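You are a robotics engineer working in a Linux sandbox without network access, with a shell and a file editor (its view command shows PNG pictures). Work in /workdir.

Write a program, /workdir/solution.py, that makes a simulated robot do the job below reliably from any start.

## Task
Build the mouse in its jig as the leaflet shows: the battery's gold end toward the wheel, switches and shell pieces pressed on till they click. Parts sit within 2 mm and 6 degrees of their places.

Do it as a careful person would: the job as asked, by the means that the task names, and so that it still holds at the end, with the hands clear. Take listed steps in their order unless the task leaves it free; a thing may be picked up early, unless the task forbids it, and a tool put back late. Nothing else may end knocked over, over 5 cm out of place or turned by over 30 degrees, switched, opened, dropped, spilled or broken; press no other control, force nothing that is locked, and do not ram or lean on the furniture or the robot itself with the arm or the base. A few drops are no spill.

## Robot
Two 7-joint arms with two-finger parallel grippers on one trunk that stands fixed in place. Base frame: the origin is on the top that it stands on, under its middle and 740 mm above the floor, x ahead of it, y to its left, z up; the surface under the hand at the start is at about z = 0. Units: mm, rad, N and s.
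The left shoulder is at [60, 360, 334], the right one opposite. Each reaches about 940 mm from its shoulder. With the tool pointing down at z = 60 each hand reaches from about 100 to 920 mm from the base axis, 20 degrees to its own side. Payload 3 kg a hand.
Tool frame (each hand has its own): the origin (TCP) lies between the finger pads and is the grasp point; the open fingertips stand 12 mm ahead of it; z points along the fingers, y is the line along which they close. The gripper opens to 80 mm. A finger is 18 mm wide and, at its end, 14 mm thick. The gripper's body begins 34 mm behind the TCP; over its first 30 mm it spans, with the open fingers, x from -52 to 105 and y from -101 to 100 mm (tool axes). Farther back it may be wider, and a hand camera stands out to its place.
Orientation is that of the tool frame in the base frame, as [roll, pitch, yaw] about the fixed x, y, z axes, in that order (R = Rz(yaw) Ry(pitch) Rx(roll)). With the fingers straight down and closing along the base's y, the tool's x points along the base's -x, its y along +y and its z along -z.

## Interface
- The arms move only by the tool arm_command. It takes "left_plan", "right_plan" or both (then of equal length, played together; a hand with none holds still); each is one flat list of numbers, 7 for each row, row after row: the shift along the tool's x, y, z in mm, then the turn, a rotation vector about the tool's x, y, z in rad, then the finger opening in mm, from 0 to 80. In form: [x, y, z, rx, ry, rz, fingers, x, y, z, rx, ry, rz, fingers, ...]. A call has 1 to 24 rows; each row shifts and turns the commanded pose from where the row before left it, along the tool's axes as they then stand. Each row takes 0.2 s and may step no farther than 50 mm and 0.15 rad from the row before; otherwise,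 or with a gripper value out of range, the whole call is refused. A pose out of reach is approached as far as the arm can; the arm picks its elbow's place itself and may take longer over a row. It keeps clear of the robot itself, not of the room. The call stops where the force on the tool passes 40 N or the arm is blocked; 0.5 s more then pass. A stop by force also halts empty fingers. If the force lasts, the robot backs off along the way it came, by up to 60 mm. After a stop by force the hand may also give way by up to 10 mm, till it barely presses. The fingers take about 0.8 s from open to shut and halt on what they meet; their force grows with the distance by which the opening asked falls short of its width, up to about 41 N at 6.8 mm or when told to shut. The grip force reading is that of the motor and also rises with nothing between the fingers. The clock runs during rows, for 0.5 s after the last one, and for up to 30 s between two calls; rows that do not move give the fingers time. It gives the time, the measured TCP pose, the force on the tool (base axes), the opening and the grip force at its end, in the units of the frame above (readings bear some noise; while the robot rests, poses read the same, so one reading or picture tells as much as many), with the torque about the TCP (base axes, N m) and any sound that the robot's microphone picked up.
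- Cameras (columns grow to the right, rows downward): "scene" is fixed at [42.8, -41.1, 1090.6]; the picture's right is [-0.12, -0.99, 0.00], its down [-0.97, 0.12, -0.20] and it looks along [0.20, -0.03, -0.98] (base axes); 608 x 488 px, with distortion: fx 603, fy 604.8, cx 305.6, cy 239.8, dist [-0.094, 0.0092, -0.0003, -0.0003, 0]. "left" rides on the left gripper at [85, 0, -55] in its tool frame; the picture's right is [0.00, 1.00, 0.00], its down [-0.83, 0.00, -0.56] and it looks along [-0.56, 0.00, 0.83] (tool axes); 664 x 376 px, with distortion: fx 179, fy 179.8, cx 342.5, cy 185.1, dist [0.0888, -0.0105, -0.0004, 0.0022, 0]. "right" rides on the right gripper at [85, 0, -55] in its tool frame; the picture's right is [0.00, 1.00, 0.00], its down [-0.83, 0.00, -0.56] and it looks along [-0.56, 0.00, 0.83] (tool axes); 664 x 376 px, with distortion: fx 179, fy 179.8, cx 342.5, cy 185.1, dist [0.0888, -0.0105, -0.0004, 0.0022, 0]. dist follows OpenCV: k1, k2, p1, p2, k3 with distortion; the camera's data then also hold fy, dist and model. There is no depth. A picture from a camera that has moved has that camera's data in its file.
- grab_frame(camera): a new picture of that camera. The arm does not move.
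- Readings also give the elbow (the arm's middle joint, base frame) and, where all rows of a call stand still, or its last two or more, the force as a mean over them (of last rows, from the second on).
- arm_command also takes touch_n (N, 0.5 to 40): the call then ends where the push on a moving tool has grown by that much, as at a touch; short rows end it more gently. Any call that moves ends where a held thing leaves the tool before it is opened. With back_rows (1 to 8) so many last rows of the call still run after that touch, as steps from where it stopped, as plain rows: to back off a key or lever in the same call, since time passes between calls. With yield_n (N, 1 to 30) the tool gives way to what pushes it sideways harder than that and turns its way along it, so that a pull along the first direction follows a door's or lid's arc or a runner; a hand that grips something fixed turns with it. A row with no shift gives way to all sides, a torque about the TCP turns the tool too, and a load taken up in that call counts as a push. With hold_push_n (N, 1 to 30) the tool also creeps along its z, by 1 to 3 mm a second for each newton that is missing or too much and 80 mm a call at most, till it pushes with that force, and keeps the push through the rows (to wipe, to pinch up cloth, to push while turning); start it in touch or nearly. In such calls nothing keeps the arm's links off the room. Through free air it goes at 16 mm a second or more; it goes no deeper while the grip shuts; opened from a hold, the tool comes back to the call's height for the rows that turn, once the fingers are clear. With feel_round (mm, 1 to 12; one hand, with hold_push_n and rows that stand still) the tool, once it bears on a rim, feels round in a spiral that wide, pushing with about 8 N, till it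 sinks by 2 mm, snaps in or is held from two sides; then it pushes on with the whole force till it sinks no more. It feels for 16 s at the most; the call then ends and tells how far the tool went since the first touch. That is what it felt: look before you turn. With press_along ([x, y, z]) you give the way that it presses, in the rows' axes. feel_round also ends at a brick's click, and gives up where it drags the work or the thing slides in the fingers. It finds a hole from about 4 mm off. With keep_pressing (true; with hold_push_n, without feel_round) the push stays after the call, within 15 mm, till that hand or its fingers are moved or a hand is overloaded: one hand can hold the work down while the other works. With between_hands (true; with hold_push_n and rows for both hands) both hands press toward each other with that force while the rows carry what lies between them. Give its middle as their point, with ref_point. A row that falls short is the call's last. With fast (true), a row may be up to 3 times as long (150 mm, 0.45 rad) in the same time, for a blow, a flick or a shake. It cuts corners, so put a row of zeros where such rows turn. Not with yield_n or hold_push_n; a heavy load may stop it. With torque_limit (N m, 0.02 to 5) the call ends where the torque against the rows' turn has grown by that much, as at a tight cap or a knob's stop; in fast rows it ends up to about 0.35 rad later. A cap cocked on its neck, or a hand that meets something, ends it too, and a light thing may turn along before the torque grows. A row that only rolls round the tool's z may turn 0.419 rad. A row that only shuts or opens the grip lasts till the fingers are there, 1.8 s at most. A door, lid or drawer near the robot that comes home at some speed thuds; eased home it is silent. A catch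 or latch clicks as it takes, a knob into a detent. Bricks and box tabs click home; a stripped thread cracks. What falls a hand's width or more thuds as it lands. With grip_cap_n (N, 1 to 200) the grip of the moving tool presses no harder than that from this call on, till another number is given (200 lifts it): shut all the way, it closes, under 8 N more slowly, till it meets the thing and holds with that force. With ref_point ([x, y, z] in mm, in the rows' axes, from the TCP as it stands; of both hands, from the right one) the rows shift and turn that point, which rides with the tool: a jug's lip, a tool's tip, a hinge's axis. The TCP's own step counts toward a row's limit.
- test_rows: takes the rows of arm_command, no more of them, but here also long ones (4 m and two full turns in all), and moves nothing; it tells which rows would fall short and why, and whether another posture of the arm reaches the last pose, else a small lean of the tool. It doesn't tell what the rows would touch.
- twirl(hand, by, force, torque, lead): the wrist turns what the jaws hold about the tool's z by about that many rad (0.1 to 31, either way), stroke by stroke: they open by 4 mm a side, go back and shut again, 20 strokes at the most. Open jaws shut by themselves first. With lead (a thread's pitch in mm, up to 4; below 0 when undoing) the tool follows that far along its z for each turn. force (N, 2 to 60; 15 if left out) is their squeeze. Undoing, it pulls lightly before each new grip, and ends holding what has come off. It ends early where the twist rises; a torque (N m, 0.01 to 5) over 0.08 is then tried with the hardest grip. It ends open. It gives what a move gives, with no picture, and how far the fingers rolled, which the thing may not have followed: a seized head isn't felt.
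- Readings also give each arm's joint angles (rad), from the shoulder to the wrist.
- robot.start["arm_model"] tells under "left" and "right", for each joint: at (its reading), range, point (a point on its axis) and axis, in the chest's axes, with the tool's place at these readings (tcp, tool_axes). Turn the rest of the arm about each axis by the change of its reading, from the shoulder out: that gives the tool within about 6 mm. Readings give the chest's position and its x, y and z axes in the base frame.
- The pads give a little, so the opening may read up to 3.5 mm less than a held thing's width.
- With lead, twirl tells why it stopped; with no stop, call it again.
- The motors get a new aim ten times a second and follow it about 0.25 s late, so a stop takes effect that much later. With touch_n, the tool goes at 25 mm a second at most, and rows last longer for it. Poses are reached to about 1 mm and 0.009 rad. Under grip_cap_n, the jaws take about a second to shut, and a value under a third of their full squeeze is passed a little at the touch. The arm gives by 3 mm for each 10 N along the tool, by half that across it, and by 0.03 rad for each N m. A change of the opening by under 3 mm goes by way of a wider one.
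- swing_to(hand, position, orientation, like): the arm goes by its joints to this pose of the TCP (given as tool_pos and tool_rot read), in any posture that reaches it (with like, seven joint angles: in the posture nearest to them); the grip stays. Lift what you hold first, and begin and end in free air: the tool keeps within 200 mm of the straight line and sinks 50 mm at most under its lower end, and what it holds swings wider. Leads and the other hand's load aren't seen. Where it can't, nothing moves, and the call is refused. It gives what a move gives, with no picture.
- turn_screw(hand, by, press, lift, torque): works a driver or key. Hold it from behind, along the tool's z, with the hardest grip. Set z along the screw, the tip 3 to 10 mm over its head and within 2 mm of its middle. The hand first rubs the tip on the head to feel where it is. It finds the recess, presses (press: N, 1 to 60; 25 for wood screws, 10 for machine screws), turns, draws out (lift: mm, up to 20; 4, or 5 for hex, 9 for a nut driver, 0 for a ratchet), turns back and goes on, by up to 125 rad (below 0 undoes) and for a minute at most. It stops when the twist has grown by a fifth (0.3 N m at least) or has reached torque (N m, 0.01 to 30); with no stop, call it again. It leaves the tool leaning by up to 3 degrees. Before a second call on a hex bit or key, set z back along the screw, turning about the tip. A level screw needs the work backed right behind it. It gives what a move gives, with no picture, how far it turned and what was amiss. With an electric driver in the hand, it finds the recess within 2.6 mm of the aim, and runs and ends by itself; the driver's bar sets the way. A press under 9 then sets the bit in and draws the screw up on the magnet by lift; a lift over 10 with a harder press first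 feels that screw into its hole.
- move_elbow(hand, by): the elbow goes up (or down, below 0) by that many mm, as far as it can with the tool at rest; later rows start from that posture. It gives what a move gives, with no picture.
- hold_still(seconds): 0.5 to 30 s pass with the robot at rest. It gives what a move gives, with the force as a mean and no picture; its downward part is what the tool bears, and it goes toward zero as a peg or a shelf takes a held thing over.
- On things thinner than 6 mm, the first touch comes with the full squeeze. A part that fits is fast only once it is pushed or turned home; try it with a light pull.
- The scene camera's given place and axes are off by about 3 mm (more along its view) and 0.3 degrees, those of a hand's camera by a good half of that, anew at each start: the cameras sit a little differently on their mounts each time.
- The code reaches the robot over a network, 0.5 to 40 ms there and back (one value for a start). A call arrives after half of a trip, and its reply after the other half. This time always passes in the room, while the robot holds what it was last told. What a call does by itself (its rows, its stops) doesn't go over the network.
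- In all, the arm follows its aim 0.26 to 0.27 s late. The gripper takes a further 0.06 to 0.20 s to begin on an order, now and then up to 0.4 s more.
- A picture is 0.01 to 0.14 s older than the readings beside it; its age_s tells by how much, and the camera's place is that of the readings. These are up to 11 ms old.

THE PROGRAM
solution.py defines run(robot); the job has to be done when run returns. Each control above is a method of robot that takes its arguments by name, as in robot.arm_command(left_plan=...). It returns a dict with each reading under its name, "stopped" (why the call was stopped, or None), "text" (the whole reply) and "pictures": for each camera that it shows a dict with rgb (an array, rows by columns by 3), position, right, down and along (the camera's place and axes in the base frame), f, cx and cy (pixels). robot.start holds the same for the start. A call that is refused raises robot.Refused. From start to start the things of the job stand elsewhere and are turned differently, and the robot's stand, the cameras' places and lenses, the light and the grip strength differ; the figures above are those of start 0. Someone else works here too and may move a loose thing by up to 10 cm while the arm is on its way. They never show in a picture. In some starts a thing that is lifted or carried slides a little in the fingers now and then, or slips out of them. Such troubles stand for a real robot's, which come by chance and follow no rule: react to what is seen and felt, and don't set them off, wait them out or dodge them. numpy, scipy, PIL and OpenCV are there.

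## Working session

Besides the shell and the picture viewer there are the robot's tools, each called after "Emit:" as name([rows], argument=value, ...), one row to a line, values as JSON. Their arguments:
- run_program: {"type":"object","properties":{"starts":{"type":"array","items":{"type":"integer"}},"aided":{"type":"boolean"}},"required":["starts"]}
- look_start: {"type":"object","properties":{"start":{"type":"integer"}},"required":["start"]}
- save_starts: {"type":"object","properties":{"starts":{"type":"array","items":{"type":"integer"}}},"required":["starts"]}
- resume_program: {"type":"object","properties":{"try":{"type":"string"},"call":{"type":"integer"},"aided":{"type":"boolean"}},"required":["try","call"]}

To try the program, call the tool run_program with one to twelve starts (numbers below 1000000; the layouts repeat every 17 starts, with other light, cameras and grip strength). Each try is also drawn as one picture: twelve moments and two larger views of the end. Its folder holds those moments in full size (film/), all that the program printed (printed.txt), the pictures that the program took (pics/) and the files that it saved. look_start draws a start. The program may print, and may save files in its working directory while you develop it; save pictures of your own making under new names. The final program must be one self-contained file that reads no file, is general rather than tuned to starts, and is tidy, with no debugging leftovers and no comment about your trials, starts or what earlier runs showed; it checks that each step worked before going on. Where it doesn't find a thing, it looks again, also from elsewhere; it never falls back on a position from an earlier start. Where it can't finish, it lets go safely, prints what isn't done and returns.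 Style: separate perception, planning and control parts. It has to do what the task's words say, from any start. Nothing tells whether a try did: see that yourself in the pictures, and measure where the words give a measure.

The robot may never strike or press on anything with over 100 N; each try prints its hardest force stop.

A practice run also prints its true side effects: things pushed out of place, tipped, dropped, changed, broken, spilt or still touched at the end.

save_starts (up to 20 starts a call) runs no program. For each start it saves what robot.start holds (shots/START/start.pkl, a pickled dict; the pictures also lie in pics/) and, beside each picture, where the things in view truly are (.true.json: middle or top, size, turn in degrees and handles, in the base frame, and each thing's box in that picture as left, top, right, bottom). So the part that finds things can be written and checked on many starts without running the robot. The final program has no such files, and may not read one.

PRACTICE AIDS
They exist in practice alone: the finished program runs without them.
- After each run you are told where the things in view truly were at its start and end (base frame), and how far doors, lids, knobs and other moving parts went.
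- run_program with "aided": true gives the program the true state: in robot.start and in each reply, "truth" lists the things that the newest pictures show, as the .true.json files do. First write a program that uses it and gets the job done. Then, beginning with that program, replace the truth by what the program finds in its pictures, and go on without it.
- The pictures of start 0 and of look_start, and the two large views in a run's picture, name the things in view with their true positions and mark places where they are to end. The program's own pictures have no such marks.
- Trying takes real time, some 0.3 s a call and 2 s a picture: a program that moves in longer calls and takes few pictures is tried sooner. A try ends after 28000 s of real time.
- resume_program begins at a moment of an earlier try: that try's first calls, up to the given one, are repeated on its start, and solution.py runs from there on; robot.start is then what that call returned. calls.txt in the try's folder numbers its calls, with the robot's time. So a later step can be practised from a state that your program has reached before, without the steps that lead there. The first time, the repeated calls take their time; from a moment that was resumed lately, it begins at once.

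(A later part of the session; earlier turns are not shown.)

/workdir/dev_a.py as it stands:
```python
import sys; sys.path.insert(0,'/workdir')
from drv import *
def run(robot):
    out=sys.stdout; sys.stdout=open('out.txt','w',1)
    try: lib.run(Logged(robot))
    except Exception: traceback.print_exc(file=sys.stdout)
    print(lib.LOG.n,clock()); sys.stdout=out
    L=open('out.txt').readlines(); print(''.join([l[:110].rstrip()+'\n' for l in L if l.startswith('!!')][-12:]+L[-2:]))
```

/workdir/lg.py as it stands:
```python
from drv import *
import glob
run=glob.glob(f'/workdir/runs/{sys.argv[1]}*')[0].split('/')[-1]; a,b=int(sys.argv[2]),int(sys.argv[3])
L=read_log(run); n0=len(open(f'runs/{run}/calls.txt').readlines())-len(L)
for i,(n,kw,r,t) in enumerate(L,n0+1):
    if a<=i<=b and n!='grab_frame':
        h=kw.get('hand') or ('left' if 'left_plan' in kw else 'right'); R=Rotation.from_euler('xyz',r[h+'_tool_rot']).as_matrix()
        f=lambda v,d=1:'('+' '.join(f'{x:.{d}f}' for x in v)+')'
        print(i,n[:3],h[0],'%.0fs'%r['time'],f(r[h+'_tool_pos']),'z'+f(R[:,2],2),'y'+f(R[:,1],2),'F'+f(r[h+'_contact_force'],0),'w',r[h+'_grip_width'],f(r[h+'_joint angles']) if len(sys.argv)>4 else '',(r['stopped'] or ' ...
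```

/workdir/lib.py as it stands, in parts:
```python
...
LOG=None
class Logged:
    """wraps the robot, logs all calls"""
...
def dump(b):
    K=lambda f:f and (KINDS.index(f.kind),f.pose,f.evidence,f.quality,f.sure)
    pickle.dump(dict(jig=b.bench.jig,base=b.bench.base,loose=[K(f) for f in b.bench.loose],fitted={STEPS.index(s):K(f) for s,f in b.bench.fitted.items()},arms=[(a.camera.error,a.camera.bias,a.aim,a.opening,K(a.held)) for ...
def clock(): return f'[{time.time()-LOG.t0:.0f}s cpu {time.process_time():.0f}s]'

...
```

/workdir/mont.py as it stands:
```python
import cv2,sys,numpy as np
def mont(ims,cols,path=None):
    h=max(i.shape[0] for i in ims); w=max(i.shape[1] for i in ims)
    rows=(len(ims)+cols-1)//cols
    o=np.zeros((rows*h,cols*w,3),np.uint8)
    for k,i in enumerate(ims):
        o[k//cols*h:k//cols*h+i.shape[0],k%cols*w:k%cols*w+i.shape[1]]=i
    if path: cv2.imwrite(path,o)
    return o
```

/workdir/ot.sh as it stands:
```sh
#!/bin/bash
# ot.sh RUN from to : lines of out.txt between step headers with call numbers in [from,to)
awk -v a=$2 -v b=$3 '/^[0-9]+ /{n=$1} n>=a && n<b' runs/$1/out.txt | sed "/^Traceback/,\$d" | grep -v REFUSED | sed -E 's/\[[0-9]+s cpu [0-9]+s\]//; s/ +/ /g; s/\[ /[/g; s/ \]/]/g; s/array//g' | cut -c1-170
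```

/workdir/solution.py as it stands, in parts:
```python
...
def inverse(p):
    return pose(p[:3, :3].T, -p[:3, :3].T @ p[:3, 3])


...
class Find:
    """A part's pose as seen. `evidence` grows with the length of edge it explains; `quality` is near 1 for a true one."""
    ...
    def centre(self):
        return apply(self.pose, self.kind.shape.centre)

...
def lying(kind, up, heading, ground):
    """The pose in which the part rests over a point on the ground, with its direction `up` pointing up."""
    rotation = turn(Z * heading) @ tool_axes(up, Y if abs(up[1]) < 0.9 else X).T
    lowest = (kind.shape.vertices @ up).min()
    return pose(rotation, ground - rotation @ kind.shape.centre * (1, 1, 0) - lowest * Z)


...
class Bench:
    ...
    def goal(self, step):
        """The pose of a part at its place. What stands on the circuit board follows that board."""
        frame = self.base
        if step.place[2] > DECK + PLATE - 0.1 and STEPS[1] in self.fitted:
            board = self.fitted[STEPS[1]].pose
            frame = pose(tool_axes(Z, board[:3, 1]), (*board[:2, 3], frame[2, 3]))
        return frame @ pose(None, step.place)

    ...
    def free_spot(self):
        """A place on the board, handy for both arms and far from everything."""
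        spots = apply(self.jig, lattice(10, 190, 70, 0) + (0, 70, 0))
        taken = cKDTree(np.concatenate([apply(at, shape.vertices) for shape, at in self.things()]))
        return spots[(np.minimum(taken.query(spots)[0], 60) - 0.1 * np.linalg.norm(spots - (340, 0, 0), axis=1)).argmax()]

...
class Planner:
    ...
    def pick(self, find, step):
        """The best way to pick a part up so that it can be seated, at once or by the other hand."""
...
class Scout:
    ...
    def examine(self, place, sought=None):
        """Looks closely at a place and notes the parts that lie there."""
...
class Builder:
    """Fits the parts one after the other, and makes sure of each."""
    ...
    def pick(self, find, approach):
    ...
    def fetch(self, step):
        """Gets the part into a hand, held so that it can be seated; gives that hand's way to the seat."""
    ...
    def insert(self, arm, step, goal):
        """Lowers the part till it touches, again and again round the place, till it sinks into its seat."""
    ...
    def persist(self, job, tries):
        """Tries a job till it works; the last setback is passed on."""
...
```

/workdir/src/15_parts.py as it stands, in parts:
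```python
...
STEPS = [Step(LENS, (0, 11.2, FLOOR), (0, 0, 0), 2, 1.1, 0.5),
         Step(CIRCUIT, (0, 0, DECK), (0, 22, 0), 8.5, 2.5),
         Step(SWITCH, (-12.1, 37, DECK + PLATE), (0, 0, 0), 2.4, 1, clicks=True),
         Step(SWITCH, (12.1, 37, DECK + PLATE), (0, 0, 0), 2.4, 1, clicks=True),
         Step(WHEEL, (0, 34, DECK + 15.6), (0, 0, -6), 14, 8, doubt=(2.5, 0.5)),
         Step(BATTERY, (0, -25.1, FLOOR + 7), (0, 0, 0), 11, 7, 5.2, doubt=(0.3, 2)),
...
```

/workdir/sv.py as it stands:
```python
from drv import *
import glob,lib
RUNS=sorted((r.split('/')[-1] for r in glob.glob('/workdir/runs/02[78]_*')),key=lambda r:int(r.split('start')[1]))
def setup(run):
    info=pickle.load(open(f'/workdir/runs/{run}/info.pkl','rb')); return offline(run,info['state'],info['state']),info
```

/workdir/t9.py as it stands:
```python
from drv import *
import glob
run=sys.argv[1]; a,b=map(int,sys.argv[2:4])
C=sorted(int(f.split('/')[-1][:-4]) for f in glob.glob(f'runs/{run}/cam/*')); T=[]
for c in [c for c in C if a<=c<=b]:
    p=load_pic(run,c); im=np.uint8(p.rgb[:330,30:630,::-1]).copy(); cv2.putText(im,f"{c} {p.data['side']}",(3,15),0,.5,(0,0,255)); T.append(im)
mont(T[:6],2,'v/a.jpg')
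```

Emit:
run_program(starts=[78,80,81,82])

```text
start 78: the program ran to its end; ended at 1675 s after 999 calls; force stops 0; side effects: none; picture: runs/036_start78/film.png
truly, at the start (base frame, mm): sensor lens middle [305.0, 186.0, 20.0], turned -20.0 degrees; mouse circuit board middle [363.0, 220.0, 21.0], turned -105.0 degrees; scroll wheel middle [255.0, 50.0, 26.0], turned -90.0 degrees; mouse battery middle [404.0, -127.0, 19.0], turned 101.0 degrees; nose strip middle [305.0, -324.0, 16.0], turned -23.0 degrees; orange speed key middle [345.0, -62.0, 16.0], turned -131.0 degrees; left mouse button middle [265.0, 263.0, 20.0], turned -131.0 degrees; right mouse button middle [359.0, -200.0, 20.0], turned 59.0 degrees; teal palm cover middle [410.0, -25.0, 28.0], turned -147.0 degrees; mouse leaflet middle [577.0, -55.0, 133.0], turned -89.0 degrees; brown work board middle [300.0, -35.0, 15.0], turned -90.0 degrees; grey mouse base middle [250.0, -35.0, 19.0], turned -90.0 degrees
truly, at the end (base frame, mm): mouse circuit board middle [276.0, -34.0, 30.0], turned -89.0 degrees; scroll wheel middle [284.0, -34.0, 37.0], turned -90.0 degrees; nose strip middle [302.0, -34.0, 27.0], turned -90.0 degrees; orange speed key middle [263.0, -34.0, 37.0], turned -89.0 degrees; left mouse button middle [281.0, -17.0, 33.0], turned -89.0 degrees; right mouse button middle [281.0, -51.0, 33.0], turned -89.0 degrees; teal palm cover middle [225.0, -35.0, 33.0], turned -89.0 degrees
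The mouse is built.

start 80: the program ran to its end; ended at 1282 s after 748 calls; force stops 0; side effects: none; picture: runs/036_start80/film.png
truly, at the start (base frame, mm): sensor lens middle [385.0, -224.0, 20.0], turned -85.0 degrees; mouse circuit board middle [449.0, -22.0, 21.0], turned 170.0 degrees; steel weight middle [335.0, -122.0, 19.0], turned 129.0 degrees; steel weight middle [210.0, -266.0, 19.0], turned -4.0 degrees; scroll wheel middle [305.0, 50.0, 26.0], turned -90.0 degrees; mouse battery middle [374.0, -288.0, 19.0], turned -153.0 degrees; red microswitch middle [382.0, -10.0, 17.0], turned -93.0 degrees; red microswitch middle [372.0, 138.0, 17.0], turned -166.0 degrees; nose strip middle [146.0, -128.0, 4.0], turned 54.0 degrees; left mouse button middle [486.0, 120.0, 20.0], turned -1.0 degrees; right mouse button middle [209.0, 71.0, 20.0], turned 44.0 degrees; teal palm cover middle [260.0, 232.0, 28.0], turned 101.0 degrees; mouse leaflet middle [625.0, -35.0, 133.0], turned -90.0 degrees; brown work board middle [350.0, -35.0, 15.0], turned -90.0 degrees; grey mouse base middle [300.0, -35.0, 19.0], turned -90.0 degrees
truly, at the end (base frame, mm): steel weight middle [277.0, -17.0, 22.0], turned 146.0 degrees; scroll wheel middle [334.0, -35.0, 37.0], turned -91.0 degrees; mouse battery middle [277.0, -34.0, 22.0], turned -90.0 degrees; red microswitch middle [337.0, -48.0, 27.0], turned -91.0 degrees; nose strip middle [352.0, -35.0, 27.0], turned -91.0 degrees; orange speed key middle [314.0, -35.0, 37.0], turned -91.0 degrees; left mouse button middle [331.0, -18.0, 33.0], turned -90.0 degrees; right mouse button middle [331.0, -52.0, 33.0], turned -91.0 degrees; teal palm cover middle [275.0, -34.0, 33.0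], turned -91.0 degrees
The mouse is built.

start 81: the program ran to its end; ended at 1310 s after 761 calls; force stops 4, the hardest at 45 N; side effects: none; picture: runs/036_start81/film.png
truly, at the start (base frame, mm): sensor lens middle [320.0, -256.0, 20.0], turned 101.0 degrees; mouse circuit board middle [113.0, 16.0, 9.0], turned -58.0 degrees; steel weight middle [395.0, -130.0, 19.0], turned 52.0 degrees; steel weight middle [226.0, -340.0, 19.0], turned 158.0 degrees; scroll wheel middle [255.0, 50.0, 26.0], turned -90.0 degrees; mouse battery middle [225.0, 78.0, 19.0], turned 167.0 degrees; red microswitch middle [96.0, 181.0, 5.0], turned -143.0 degrees; nose strip middle [364.0, -106.0, 16.0], turned -88.0 degrees; orange speed key middle [204.0, -190.0, 16.0], turned -128.0 degrees; left mouse button middle [346.0, 220.0, 20.0], turned 121.0 degrees; right mouse button middle [118.0, -130.0, 21.0], turned -74.0 degrees; teal palm cover middle [363.0, -52.0, 28.0], turned 93.0 degrees; mouse leaflet middle [585.0, -22.0, 133.0], turned -90.0 degrees; brown work board middle [300.0, -35.0, 15.0], turned -90.0 degrees
truly, at the end (base frame, mm): sensor lens middle [261.0, -36.0, 22.0], turned 89.0 degrees; mouse circuit board middle [275.0, -36.0, 30.0], turned -91.0 degrees; steel weight middle [226.0, -18.0, 22.0], turned 85.0 degrees; steel weight middle [226.0, -52.0, 22.0], turned 10.0 degrees; scroll wheel middle [283.0, -36.0, 37.0], turned -91.0 degrees; mouse battery middle [225.0, -36.0, 22.0], turned 89.0 degrees; red microswitch middle [286.0, -49.0, 27.0], turned 89.0 degrees; nose strip middle [301.0, -36.0, 27.0], turned -91.0 degrees; orange speed key middle [262.0, -36.0, 37.0], turned -90.0 degrees; left mouse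 button middle [280.0, -19.0, 33.0], turned -90.0 degrees; right mouse button middle [395.0, 17.0, 22.0], turned -78.0 degrees; teal palm cover middle [363.0, -52.0, 28.0], turned 93.0 degrees
Stopped at the right button: it slipped out of the fingers. Not fitted: right button, palm cover.

start 82: the program ran to its end; ended at 1260 s after 762 calls; force stops 0; side effects: none; picture: runs/036_start82/film.png
truly, at the start (base frame, mm): sensor lens middle [253.0, -324.0, 20.0], turned 23.0 degrees; mouse circuit board middle [375.0, 161.0, 21.0], turned 106.0 degrees; steel weight middle [108.0, -13.0, 7.0], turned 7.0 degrees; steel weight middle [307.0, -19.0, 19.0], turned 136.0 degrees; scroll wheel middle [255.0, 0.0, 26.0], turned -90.0 degrees; mouse battery middle [393.0, -183.0, 19.0], turned 20.0 degrees; red microswitch middle [214.0, -277.0, 17.0], turned 96.0 degrees; red microswitch middle [215.0, 219.0, 17.0], turned 168.0 degrees; nose strip middle [175.0, -211.0, 16.0], turned -46.0 degrees; orange speed key middle [343.0, -118.0, 16.0], turned -173.0 degrees; left mouse button middle [347.0, -66.0, 20.0], turned -167.0 degrees; right mouse button middle [384.0, 84.0, 20.0], turned 6.0 degrees; teal palm cover middle [161.0, 90.0, 27.0], turned 79.0 degrees; mouse leaflet middle [575.0, -85.0, 133.0], turned -90.0 degrees; brown work board middle [300.0, -85.0, 15.0], turned -90.0 degrees; grey mouse base middle [250.0, -85.0, 19.0], turned -90.0 degrees
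truly, at the end (base frame, mm): mouse circuit board middle [276.0, -85.0, 30.0], turned -90.0 degrees; scroll wheel middle [284.0, -85.0, 37.0], turned -90.0 degrees; red microswitch middle [287.0, -97.0, 27.0], turned 90.0 degrees; nose strip middle [302.0, -84.0, 27.0], turned -90.0 degrees; orange speed key middle [263.0, -85.0, 37.0], turned -90.0 degrees; left mouse button middle [280.0, -68.0, 33.0], turned -89.0 degrees; right mouse button middle [281.0, -101.0, 33.0], turned -90.0 degrees; teal palm cover middle [224.0, -85.0, 33.0], turned -90.0 degrees
The mouse is built.
```

```bash
cd /workdir && cp dev_a.py solution.py; ls runs/036_start81; tail -n 135 runs/036_start81/calls.txt | cut -c1-150 | head -12; grep -c . runs/036_start81/calls.txt; grep -n -i "stop\|left the" runs/036_start81/calls.txt | tail -20 | cut -c1-220
```

```text
calls.txt
film
film.png
pics
printed.txt
solution.py
619 1055.5 s arm_command
620 1057.0 s arm_command
621 1069.4 s swing_to
622 1073.1 s swing_to
623 1074.3 s swing_to
624 1075.7 s arm_command
625 1075.7 s grab_frame
626 1076.9 s arm_command
627 1079.7 s swing_to
628 1079.7 s grab_frame
629 1082.2 s swing_to
630 1084.0 s swing_to
753
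```

View /workdir/runs/036_start81/film.png

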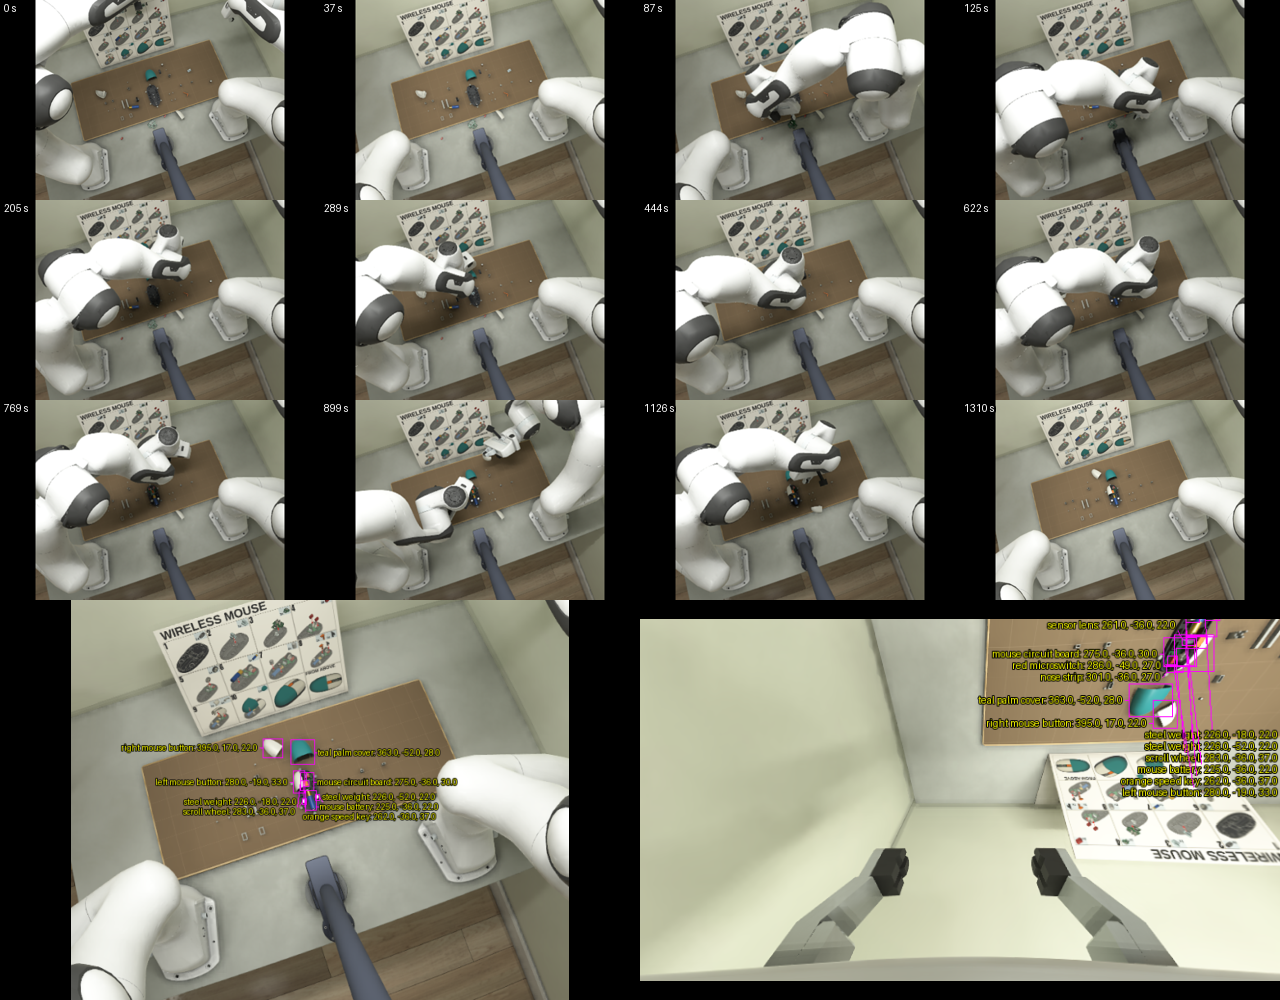

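```bash
cd /workdir && tail -n 100 runs/036_start81/calls.txt | awk '{printf "%s%s ", ($3=="grab_frame"?$1:""), substr($3,1,1)}'; python - <<'E'
import cv2,glob,numpy as np
from mont import mont
F=sorted(glob.glob('runs/036_start81/pics/*.png'),key=lambda f:int(f.split('/')[-1].split('_')[0]))[-22:]
T=[]
for f in F:
    im=cv2.resize(cv2.imread(f)[40:300,180:500],None,fx=.8,fy=.8).copy(); cv2.putText(im,f.split('/')[-1][:5],(3,15),0,.5,(0,0,255)); T.append(im)
mont(T[-20:],5,'v/a.jpg')
E
```

```text
s s s s s s s s s s s s s s s s s s s s s s s s s s s s s s s s s s s s s s s s s s s s s s s s s s s s s s s s s s s s s s s s s s s s s s s s s s s s s s s s s s s s s s s s s s s s s s s s s s s s 
```

View /workdir/v/a.jpg

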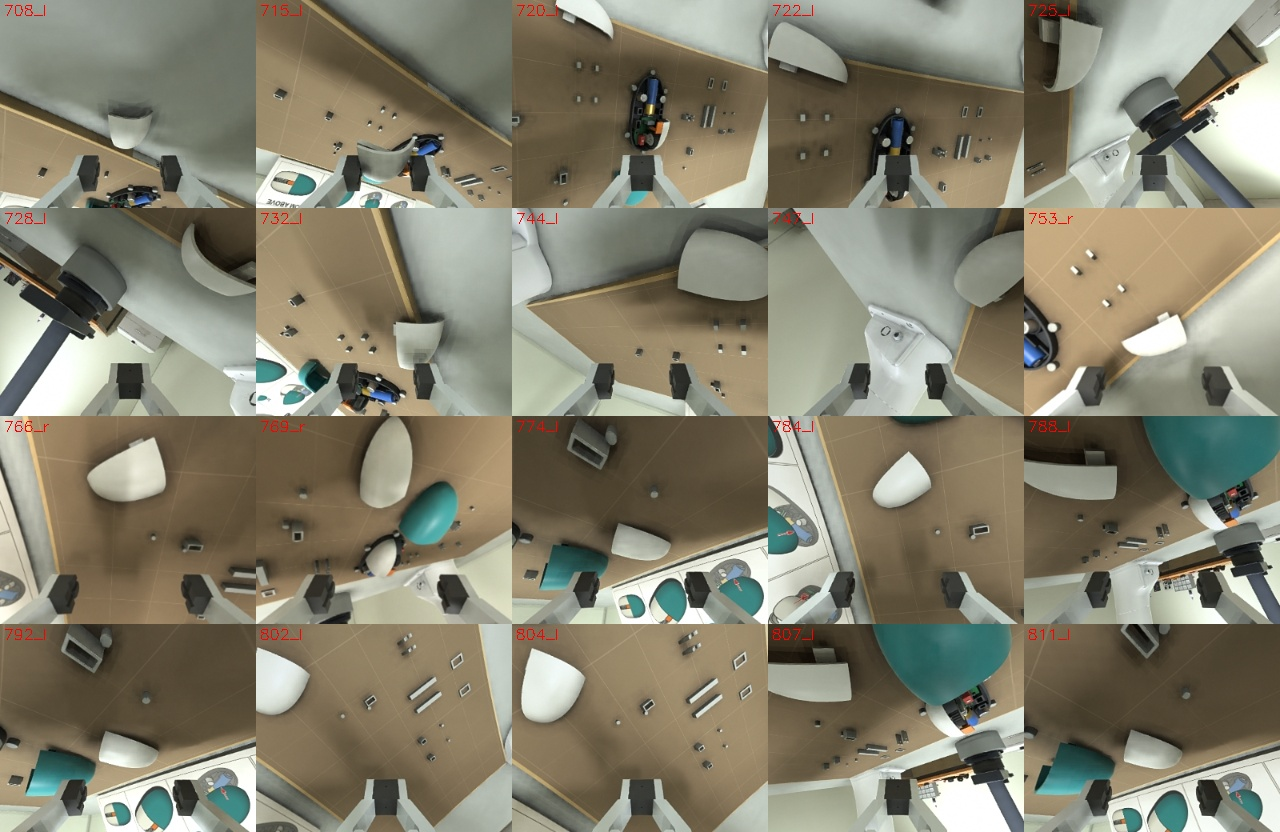

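```bash
cd /workdir && cat > dev_b.py <<'E'
import sys; sys.path.insert(0,'/workdir')
from drv import *
def job(robot):
    b=Builder(robot); b.persist(b.scout.find_board,3)
    b.scout.last_seen=np.array([118,-130,0.]); s=STEPS[11]
    for t in STEPS[:11]: b.bench.fitted[t]=Find(t.kind,b.bench.goal(t))
    b.scout.examine(np.array([363,-52,25.]))
    def f():
        print(lib.LOG.n, s.kind.name, dump(b), clock()); b.fetch(s)
    b.persist(f,10)
def run(robot):
    out=sys.stdout; sys.stdout=open('out.txt','w',1)
    try: job(Logged(robot))
    except Exception: traceback.print_exc(file=sys.stdout)
    print(lib.LOG.n,clock()); sys.stdout=out
E
cp dev_b.py solution.py; cat > t20.py <<'E'
from sv import *
run=[r for r in RUNS if int(r[-2:])%17==13][0]
b,info=setup(run); b.bench.loose=[]
for t in STEPS[:11]: b.bench.fitted[t]=Find(t.kind,b.bench.goal(t))
s=STEPS[11]; K=s.kind
for up in K.rests+K.shape.rests:
    f=Find(K,lying(K,up,1.3,b.bench.free_spot())); b.bench.loose=[f]; a=b.planner.pick(f,s)
    print(up,f.centre[2].round(),a and (round(a.cost,1),round(a.width,1),a.path[-1][:3,2],(inverse(f.pose)@a.path[-1])[:3,3]))
E
python t20.py; sed -n '/^def button_shape/,/^def /p' src/15_parts.py
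```

```text
[-0.94 -0.14 -0.31] 20.0 (np.float64(3.6), np.float64(10.0), array([-0.,  0., -1.]), array([ 9.76, 13.15,  7.06]))
[-0.85 -0.21 -0.49] 19.0 (np.float64(3.9), np.float64(10.0), array([ 0.06, -0.02, -1.  ]), array([12.66, 13.07, -0.43]))
[0.91 0.21 0.36] 22.0 (np.float64(4.4), np.float64(56.0), array([ 0.04,  0.4 , -0.92]), array([26.39, 33.1 , 15.82]))
[-0.64 -0.06  0.77] 28.0 (np.float64(3.2), np.float64(56.0), array([-0.02, -0.4 , -0.92]), array([18.14, 32.81, 23.59]))
[0.39 0.   0.92] 28.0 (np.float64(1.9), np.float64(56.0), array([ 0., -0., -1.]), array([19.83, 30.41, 21.82]))
[0.33 0.91 0.24] 35.0 (np.float64(16.8), np.float64(37.4), array([ 0.,  0., -1.]), array([15.34, 22.43, 21.99]))
[ 0.  1. -0.] 38.0 (np.float64(17.0), np.float64(37.4), array([ 0.,  0., -1.]), array([15.95, 30.  , 22.56]))
[-0.    0.76  0.65] 40.0 (np.float64(17.2), np.float64(37.4), array([ 0.19, -0.34, -0.92]), array([16.34, 25.58, 24.65]))
def button_shape(side):
    rings = shell(4.95, np.array([27.85, 51.4, 31.1]), (3.04, 3.11, 2.65, 2.61), -0.1, (3.0, 1.65), cut=5.2)
    return Shape([loft(rings * (side, 1, 1), CREAM), shell_post(side * 19.5, 14.5, 10, 31, CREAM)])


def cover_shape():
```

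Emit:
run_program(starts=[81], aided=true)

```text
start 81: the program ran to its end; ended at 454 s after 245 calls; force stops 5, the hardest at 52 N; side effects: ms right is still touched; picture: runs/037_start81/film.png
truly, at the start (base frame, mm): sensor lens middle [320.0, -256.0, 20.0], turned 101.0 degrees; mouse circuit board middle [113.0, 16.0, 9.0], turned -58.0 degrees; steel weight middle [395.0, -130.0, 19.0], turned 52.0 degrees; steel weight middle [226.0, -340.0, 19.0], turned 158.0 degrees; scroll wheel middle [255.0, 50.0, 26.0], turned -90.0 degrees; mouse battery middle [225.0, 78.0, 19.0], turned 167.0 degrees; red microswitch middle [96.0, 181.0, 5.0], turned -143.0 degrees; nose strip middle [364.0, -106.0, 16.0], turned -88.0 degrees; orange speed key middle [204.0, -190.0, 16.0], turned -128.0 degrees; left mouse button middle [346.0, 220.0, 20.0], turned 121.0 degrees; right mouse button middle [118.0, -130.0, 21.0], turned -74.0 degrees; teal palm cover middle [363.0, -52.0, 28.0], turned 93.0 degrees; mouse leaflet middle [585.0, -22.0, 133.0], turned -90.0 degrees; brown work board middle [300.0, -35.0, 15.0], turned -90.0 degrees
truly, at the end (base frame, mm): sensor lens middle [320.0, -256.0, 20.0], turned 101.0 degrees; mouse circuit board middle [113.0, 16.0, 9.0], turned -58.0 degrees; steel weight middle [395.0, -130.0, 19.0], turned 52.0 degrees; steel weight middle [226.0, -340.0, 19.0], turned 158.0 degrees; scroll wheel middle [255.0, 50.0, 26.0], turned -90.0 degrees; mouse battery middle [225.0, 78.0, 19.0], turned 167.0 degrees; red microswitch middle [96.0, 181.0, 5.0], turned -143.0 degrees; nose strip middle [364.0, -106.0, 16.0], turned -88.0 degrees; orange speed key middle [204.0, -190.0, 16.0], turned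 -128.0 degrees; left mouse button middle [346.0, 220.0, 20.0], turned 121.0 degrees; right mouse button middle [348.0, 66.0, 114.0], turned 34.0 degrees; teal palm cover middle [363.0, -52.0, 28.0], turned 93.0 degrees; brown work board middle [300.0, -35.0, 15.0], turned -90.0 degrees; grey mouse base middle [250.0, -35.0, 19.0], turned -90.0 degrees; mouse leaflet middle [585.0, -22.0, 133.0], turned -90.0 degrees
```

```bash
cd /workdir && cp dev_a.py solution.py; ./ot.sh 037_start81 0 999 | cut -c1-150
```

```text
 calibrated left 50 [249.99 -34.83 12.01] [0. 0. -90.] [-0.17 -0.74 -4.51] [-0.1 0.3 0.]
 calibrated right 38 [249.9 -35.02 12.02] [-0. -0. -90.] [0.2 -0.34 2.69] [-0.1 0.1 0.1]
 examined 50 [363. -52. 25.] 646 2 False ('palm cover', ([362.3, -52. , 27.9]), 1.15)
50 right button 
 examined 63 [124. -116. 5.] 139 3 True ('right button', ([118., -130., 21.]), 0.95)
 review 69 [0.3 -0.25 0.26] [0.2 0. 0.] 0.97
 again 0.77 0.25 cost 0.8
!! 73 the left arm stopped on its way: stopped in row 2 (left hand): the force on the tool passed its limit at 48 N (the readings are from after the s
74 right button 
 again 0.78 0.72 cost 1.3
!! 78 the left arm stopped on its way: stopped in row 3 (left hand): the force on the tool passed its limit at 47 N (the readings are from after the s
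79 right button 
 again 0.72 0.62 cost 2.1
!! 84 the left arm stopped on its way: stopped in row 2 (left hand): the force on the tool passed its limit at 52 N (the readings are from after the s
85 right button 
 again 0.73 1.0 cost 2.0
!! 91 the right arm stopped on its way: stopped in row 3 (right hand): the force on the tool passed its limit at 40 N (the readings are from after the
92 right button 
 again 0.17 1.55 cost 2.8
!! 98 it is no longer where it was seen 
98 right button 
 review 104 [-3.49 3.76 0.18] [0. 0. 10.8] 0.09
 examined 113 [118. -134. 5.] 138 2 False ('right button', ([102.4, -128.5, 9.8]), 1.03)
 again 0.92 0.78 cost 3.9
 grasp left [0.05 -0.32 -0.26] [0.2 -0. 0.1] width 53.5 of 54.4 [0.1 0.1 0.5] 1.1
 laid 125 [391. 24. 22.] [0.61 -0.78 -1.19] [-0.1 0.1 -0.3] [0.9 0.21 0.37]
 examined 132 [391. 24. 22.] 1152 2 False ('right button', ([390.8, 24.6, 22.2]), 0.96)
 again 1.16 0.56 cost 16.1
 grasp right [0.01 -0.06 0.42] [0. 0. 0.] width 53.7 of 56.0 [0.2 -0.3 -0.8] 0.1
 held 3 [-0.14 -1.61 -0.32] [-0.4 -0.3 4.5] 142 0.98 53.7
 laid 162 [390. 24. 30.] [-0.05 -0.76 0.1] [0. 0.1 -0.] [0.39 0. 0.92]
 examined 170 [390. 24. 30.] 1165 2 False ('right button', ([385.5, 14.4, 21.9]), 1.14)
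 again 1.17 0.24 cost 19.0
 grasp right [-0.32 0.96 3.85] [0. 0.1 0.1] width 30.3 of 37.4 [-1.9 1.1 5.2] 0.4
!! 181 the fingers missed it 
181 right button 
 review 187 [5.64 -0.54 0.26] [0.1 -0.1 -8.8] 1.03
 again 1.12 0.09 cost 19.7
 grasp right [-0.2 -0.26 -0.17] [-0.2 0.2 0.2] width 35.5 of 37.4 [0.4 0.9 0.6] 0
 held 3 [-0.18 -0.13 -0.34] [-8.3 -0. -0.] 123 0.99 35.0
!! 211 it slipped out of the fingers 
211 right button 
 examined 220 [328. 52. 25.] 1089 3 False ('right button', ([330. , 56.4, 25.6]), 1.14)
 again 1.13 0.25 cost 3.5
 grasp left [0.02 0.45 0.45] [-0.1 -0. -0.1] width 53.8 of 56.0 [-0.1 0.6 -1.] 0
 held 3 [-0.33 0.78 -0.27] [2.9 -1. -0.6] 118 0.88 53.8
243 
```

```bash
cd /workdir && python lg.py 037_start81 69 92 j | cut -c1-190; python t9.py 037_start81 58 76
```

```text
70 swi l 112s (176.1 -137.7 110.1) z(-0.01 -0.08 -1.00) y(0.26 -0.96 0.08) F(1 -0 0) w 80.1 (1.2 0.3 0.1 2.4 -0.0 0.4 -1.5)  
71 arm l 114s (106.3 -135.9 50.1) z(-0.01 -0.08 -1.00) y(0.26 -0.96 0.08) F(0 -0 -0) w 18.3 (1.3 0.4 0.2 2.4 -0.2 0.2 -1.2)  
73 arm l 114s (106.6 -137.7 48.5) z(-0.01 -0.08 -1.00) y(0.27 -0.96 0.07) F(-1 1 5) w 18.7 (1.3 0.4 0.2 2.4 -0.2 0.2 -1.2) ft hand): the force on the tool passed its limit a 
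74 arm l 116s (106.0 -137.4 109.3) z(-0.01 -0.08 -1.00) y(0.27 -0.96 0.08) F(0 0 -0) w 18.1 (1.2 0.3 0.3 2.5 -0.1 0.4 -1.3)  
75 swi l 126s (181.8 -136.8 109.9) z(-0.14 -0.10 -0.98) y(-0.31 0.95 -0.06) F(0 -1 -0) w 18.1 (1.5 0.3 -0.2 2.4 0.5 0.5 1.2)  
76 arm l 127s (112.1 -136.4 51.0) z(-0.14 -0.11 -0.98) y(-0.31 0.95 -0.06) F(-0 -0 -1) w 18.1 (1.5 0.4 -0.0 2.4 0.6 0.3 1.2)  
78 arm l 128s (112.6 -137.4 48.7) z(-0.14 -0.10 -0.99) y(-0.31 0.95 -0.05) F(1 2 5) w 18.6 (1.5 0.4 -0.0 2.4 0.6 0.3 1.2) ft hand): the force on the tool passed its limit a 
79 arm l 129s (111.9 -137.1 109.6) z(-0.14 -0.11 -0.98) y(-0.31 0.95 -0.06) F(0 -1 0) w 18.2 (1.6 0.2 -0.1 2.4 0.5 0.4 1.4)  
80 swi l 139s (142.3 -111.7 133.9) z(-0.12 -0.20 -0.97) y(0.99 -0.02 -0.12) F(-0 -0 0) w 18.2 (0.3 0.2 1.0 2.6 -0.1 0.3 -0.2)  
81 swi l 141s (186.9 -135.7 110.0) z(-0.29 -0.14 -0.95) y(0.29 -0.95 0.05) F(1 1 -0) w 18.2 (0.1 0.7 1.1 2.4 -0.5 0.5 -1.3)  
82 arm l 142s (116.1 -135.6 49.3) z(-0.29 -0.14 -0.95) y(0.30 -0.95 0.05) F(1 1 0) w 18.3 (0.4 0.7 0.8 2.4 -0.7 0.3 -1.1)  
84 arm l 143s (116.4 -136.3 48.7) z(-0.29 -0.13 -0.95) y(0.29 -0.96 0.04) F(2 3 6) w 18.7 (0.4 0.7 0.8 2.4 -0.7 0.3 -1.1) ft hand): the force on the tool passed its limit a 
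85 arm l 145s (115.2 -136.3 109.3) z(-0.28 -0.13 -0.95) y(0.29 -0.96 0.05) F(0 -0 0) w 18.7 (0.2 0.6 1.1 2.4 -0.5 0.4 -1.2)  
86 swi l 155s (207.5 50.5 152.8) z(-0.05 0.30 -0.95) y(1.00 0.05 -0.04) F(-0 0 0) w 18.7 (0.1 -0.3 1.1 2.7 0.2 0.9 -0.5)  
87 swi l 158s (379.4 469.9 469.9) z(-0.00 0.00 -1.00) y(0.00 1.00 0.00) F(-1 -0 1) w 18.7 (-0.3 -0.7 -0.0 2.4 -0.0 1.5 -0.3)  
88 swi r 161s (193.8 -132.5 109.7) z(-0.43 -0.20 -0.88) y(-0.30 0.95 -0.07) F(1 0 1) w 80.1 (1.1 -0.1 -0.2 2.9 0.3 0.8 0.4)  
89 arm r 162s (123.8 -133.5 49.0) z(-0.43 -0.20 -0.88) y(-0.30 0.95 -0.07) F(-0 1 0) w 18.7 (1.2 0.1 -0.0 2.9 0.6 0.6 0.3)  
91 arm r 163s (115.9 -137.4 32.7) z(-0.43 -0.20 -0.88) y(-0.30 0.95 -0.07) F(1 0 2) w 18.6 (1.2 0.1 0.0 2.9 0.7 0.5 0.2) ght hand): the force on the tool passed its limit  
92 arm r 165s (115.8 -137.8 108.8) z(-0.43 -0.20 -0.88) y(-0.30 0.95 -0.07) F(-1 0 0) w 18.7 (1.2 -0.2 -0.0 3.0 0.5 0.8 0.5)  
```

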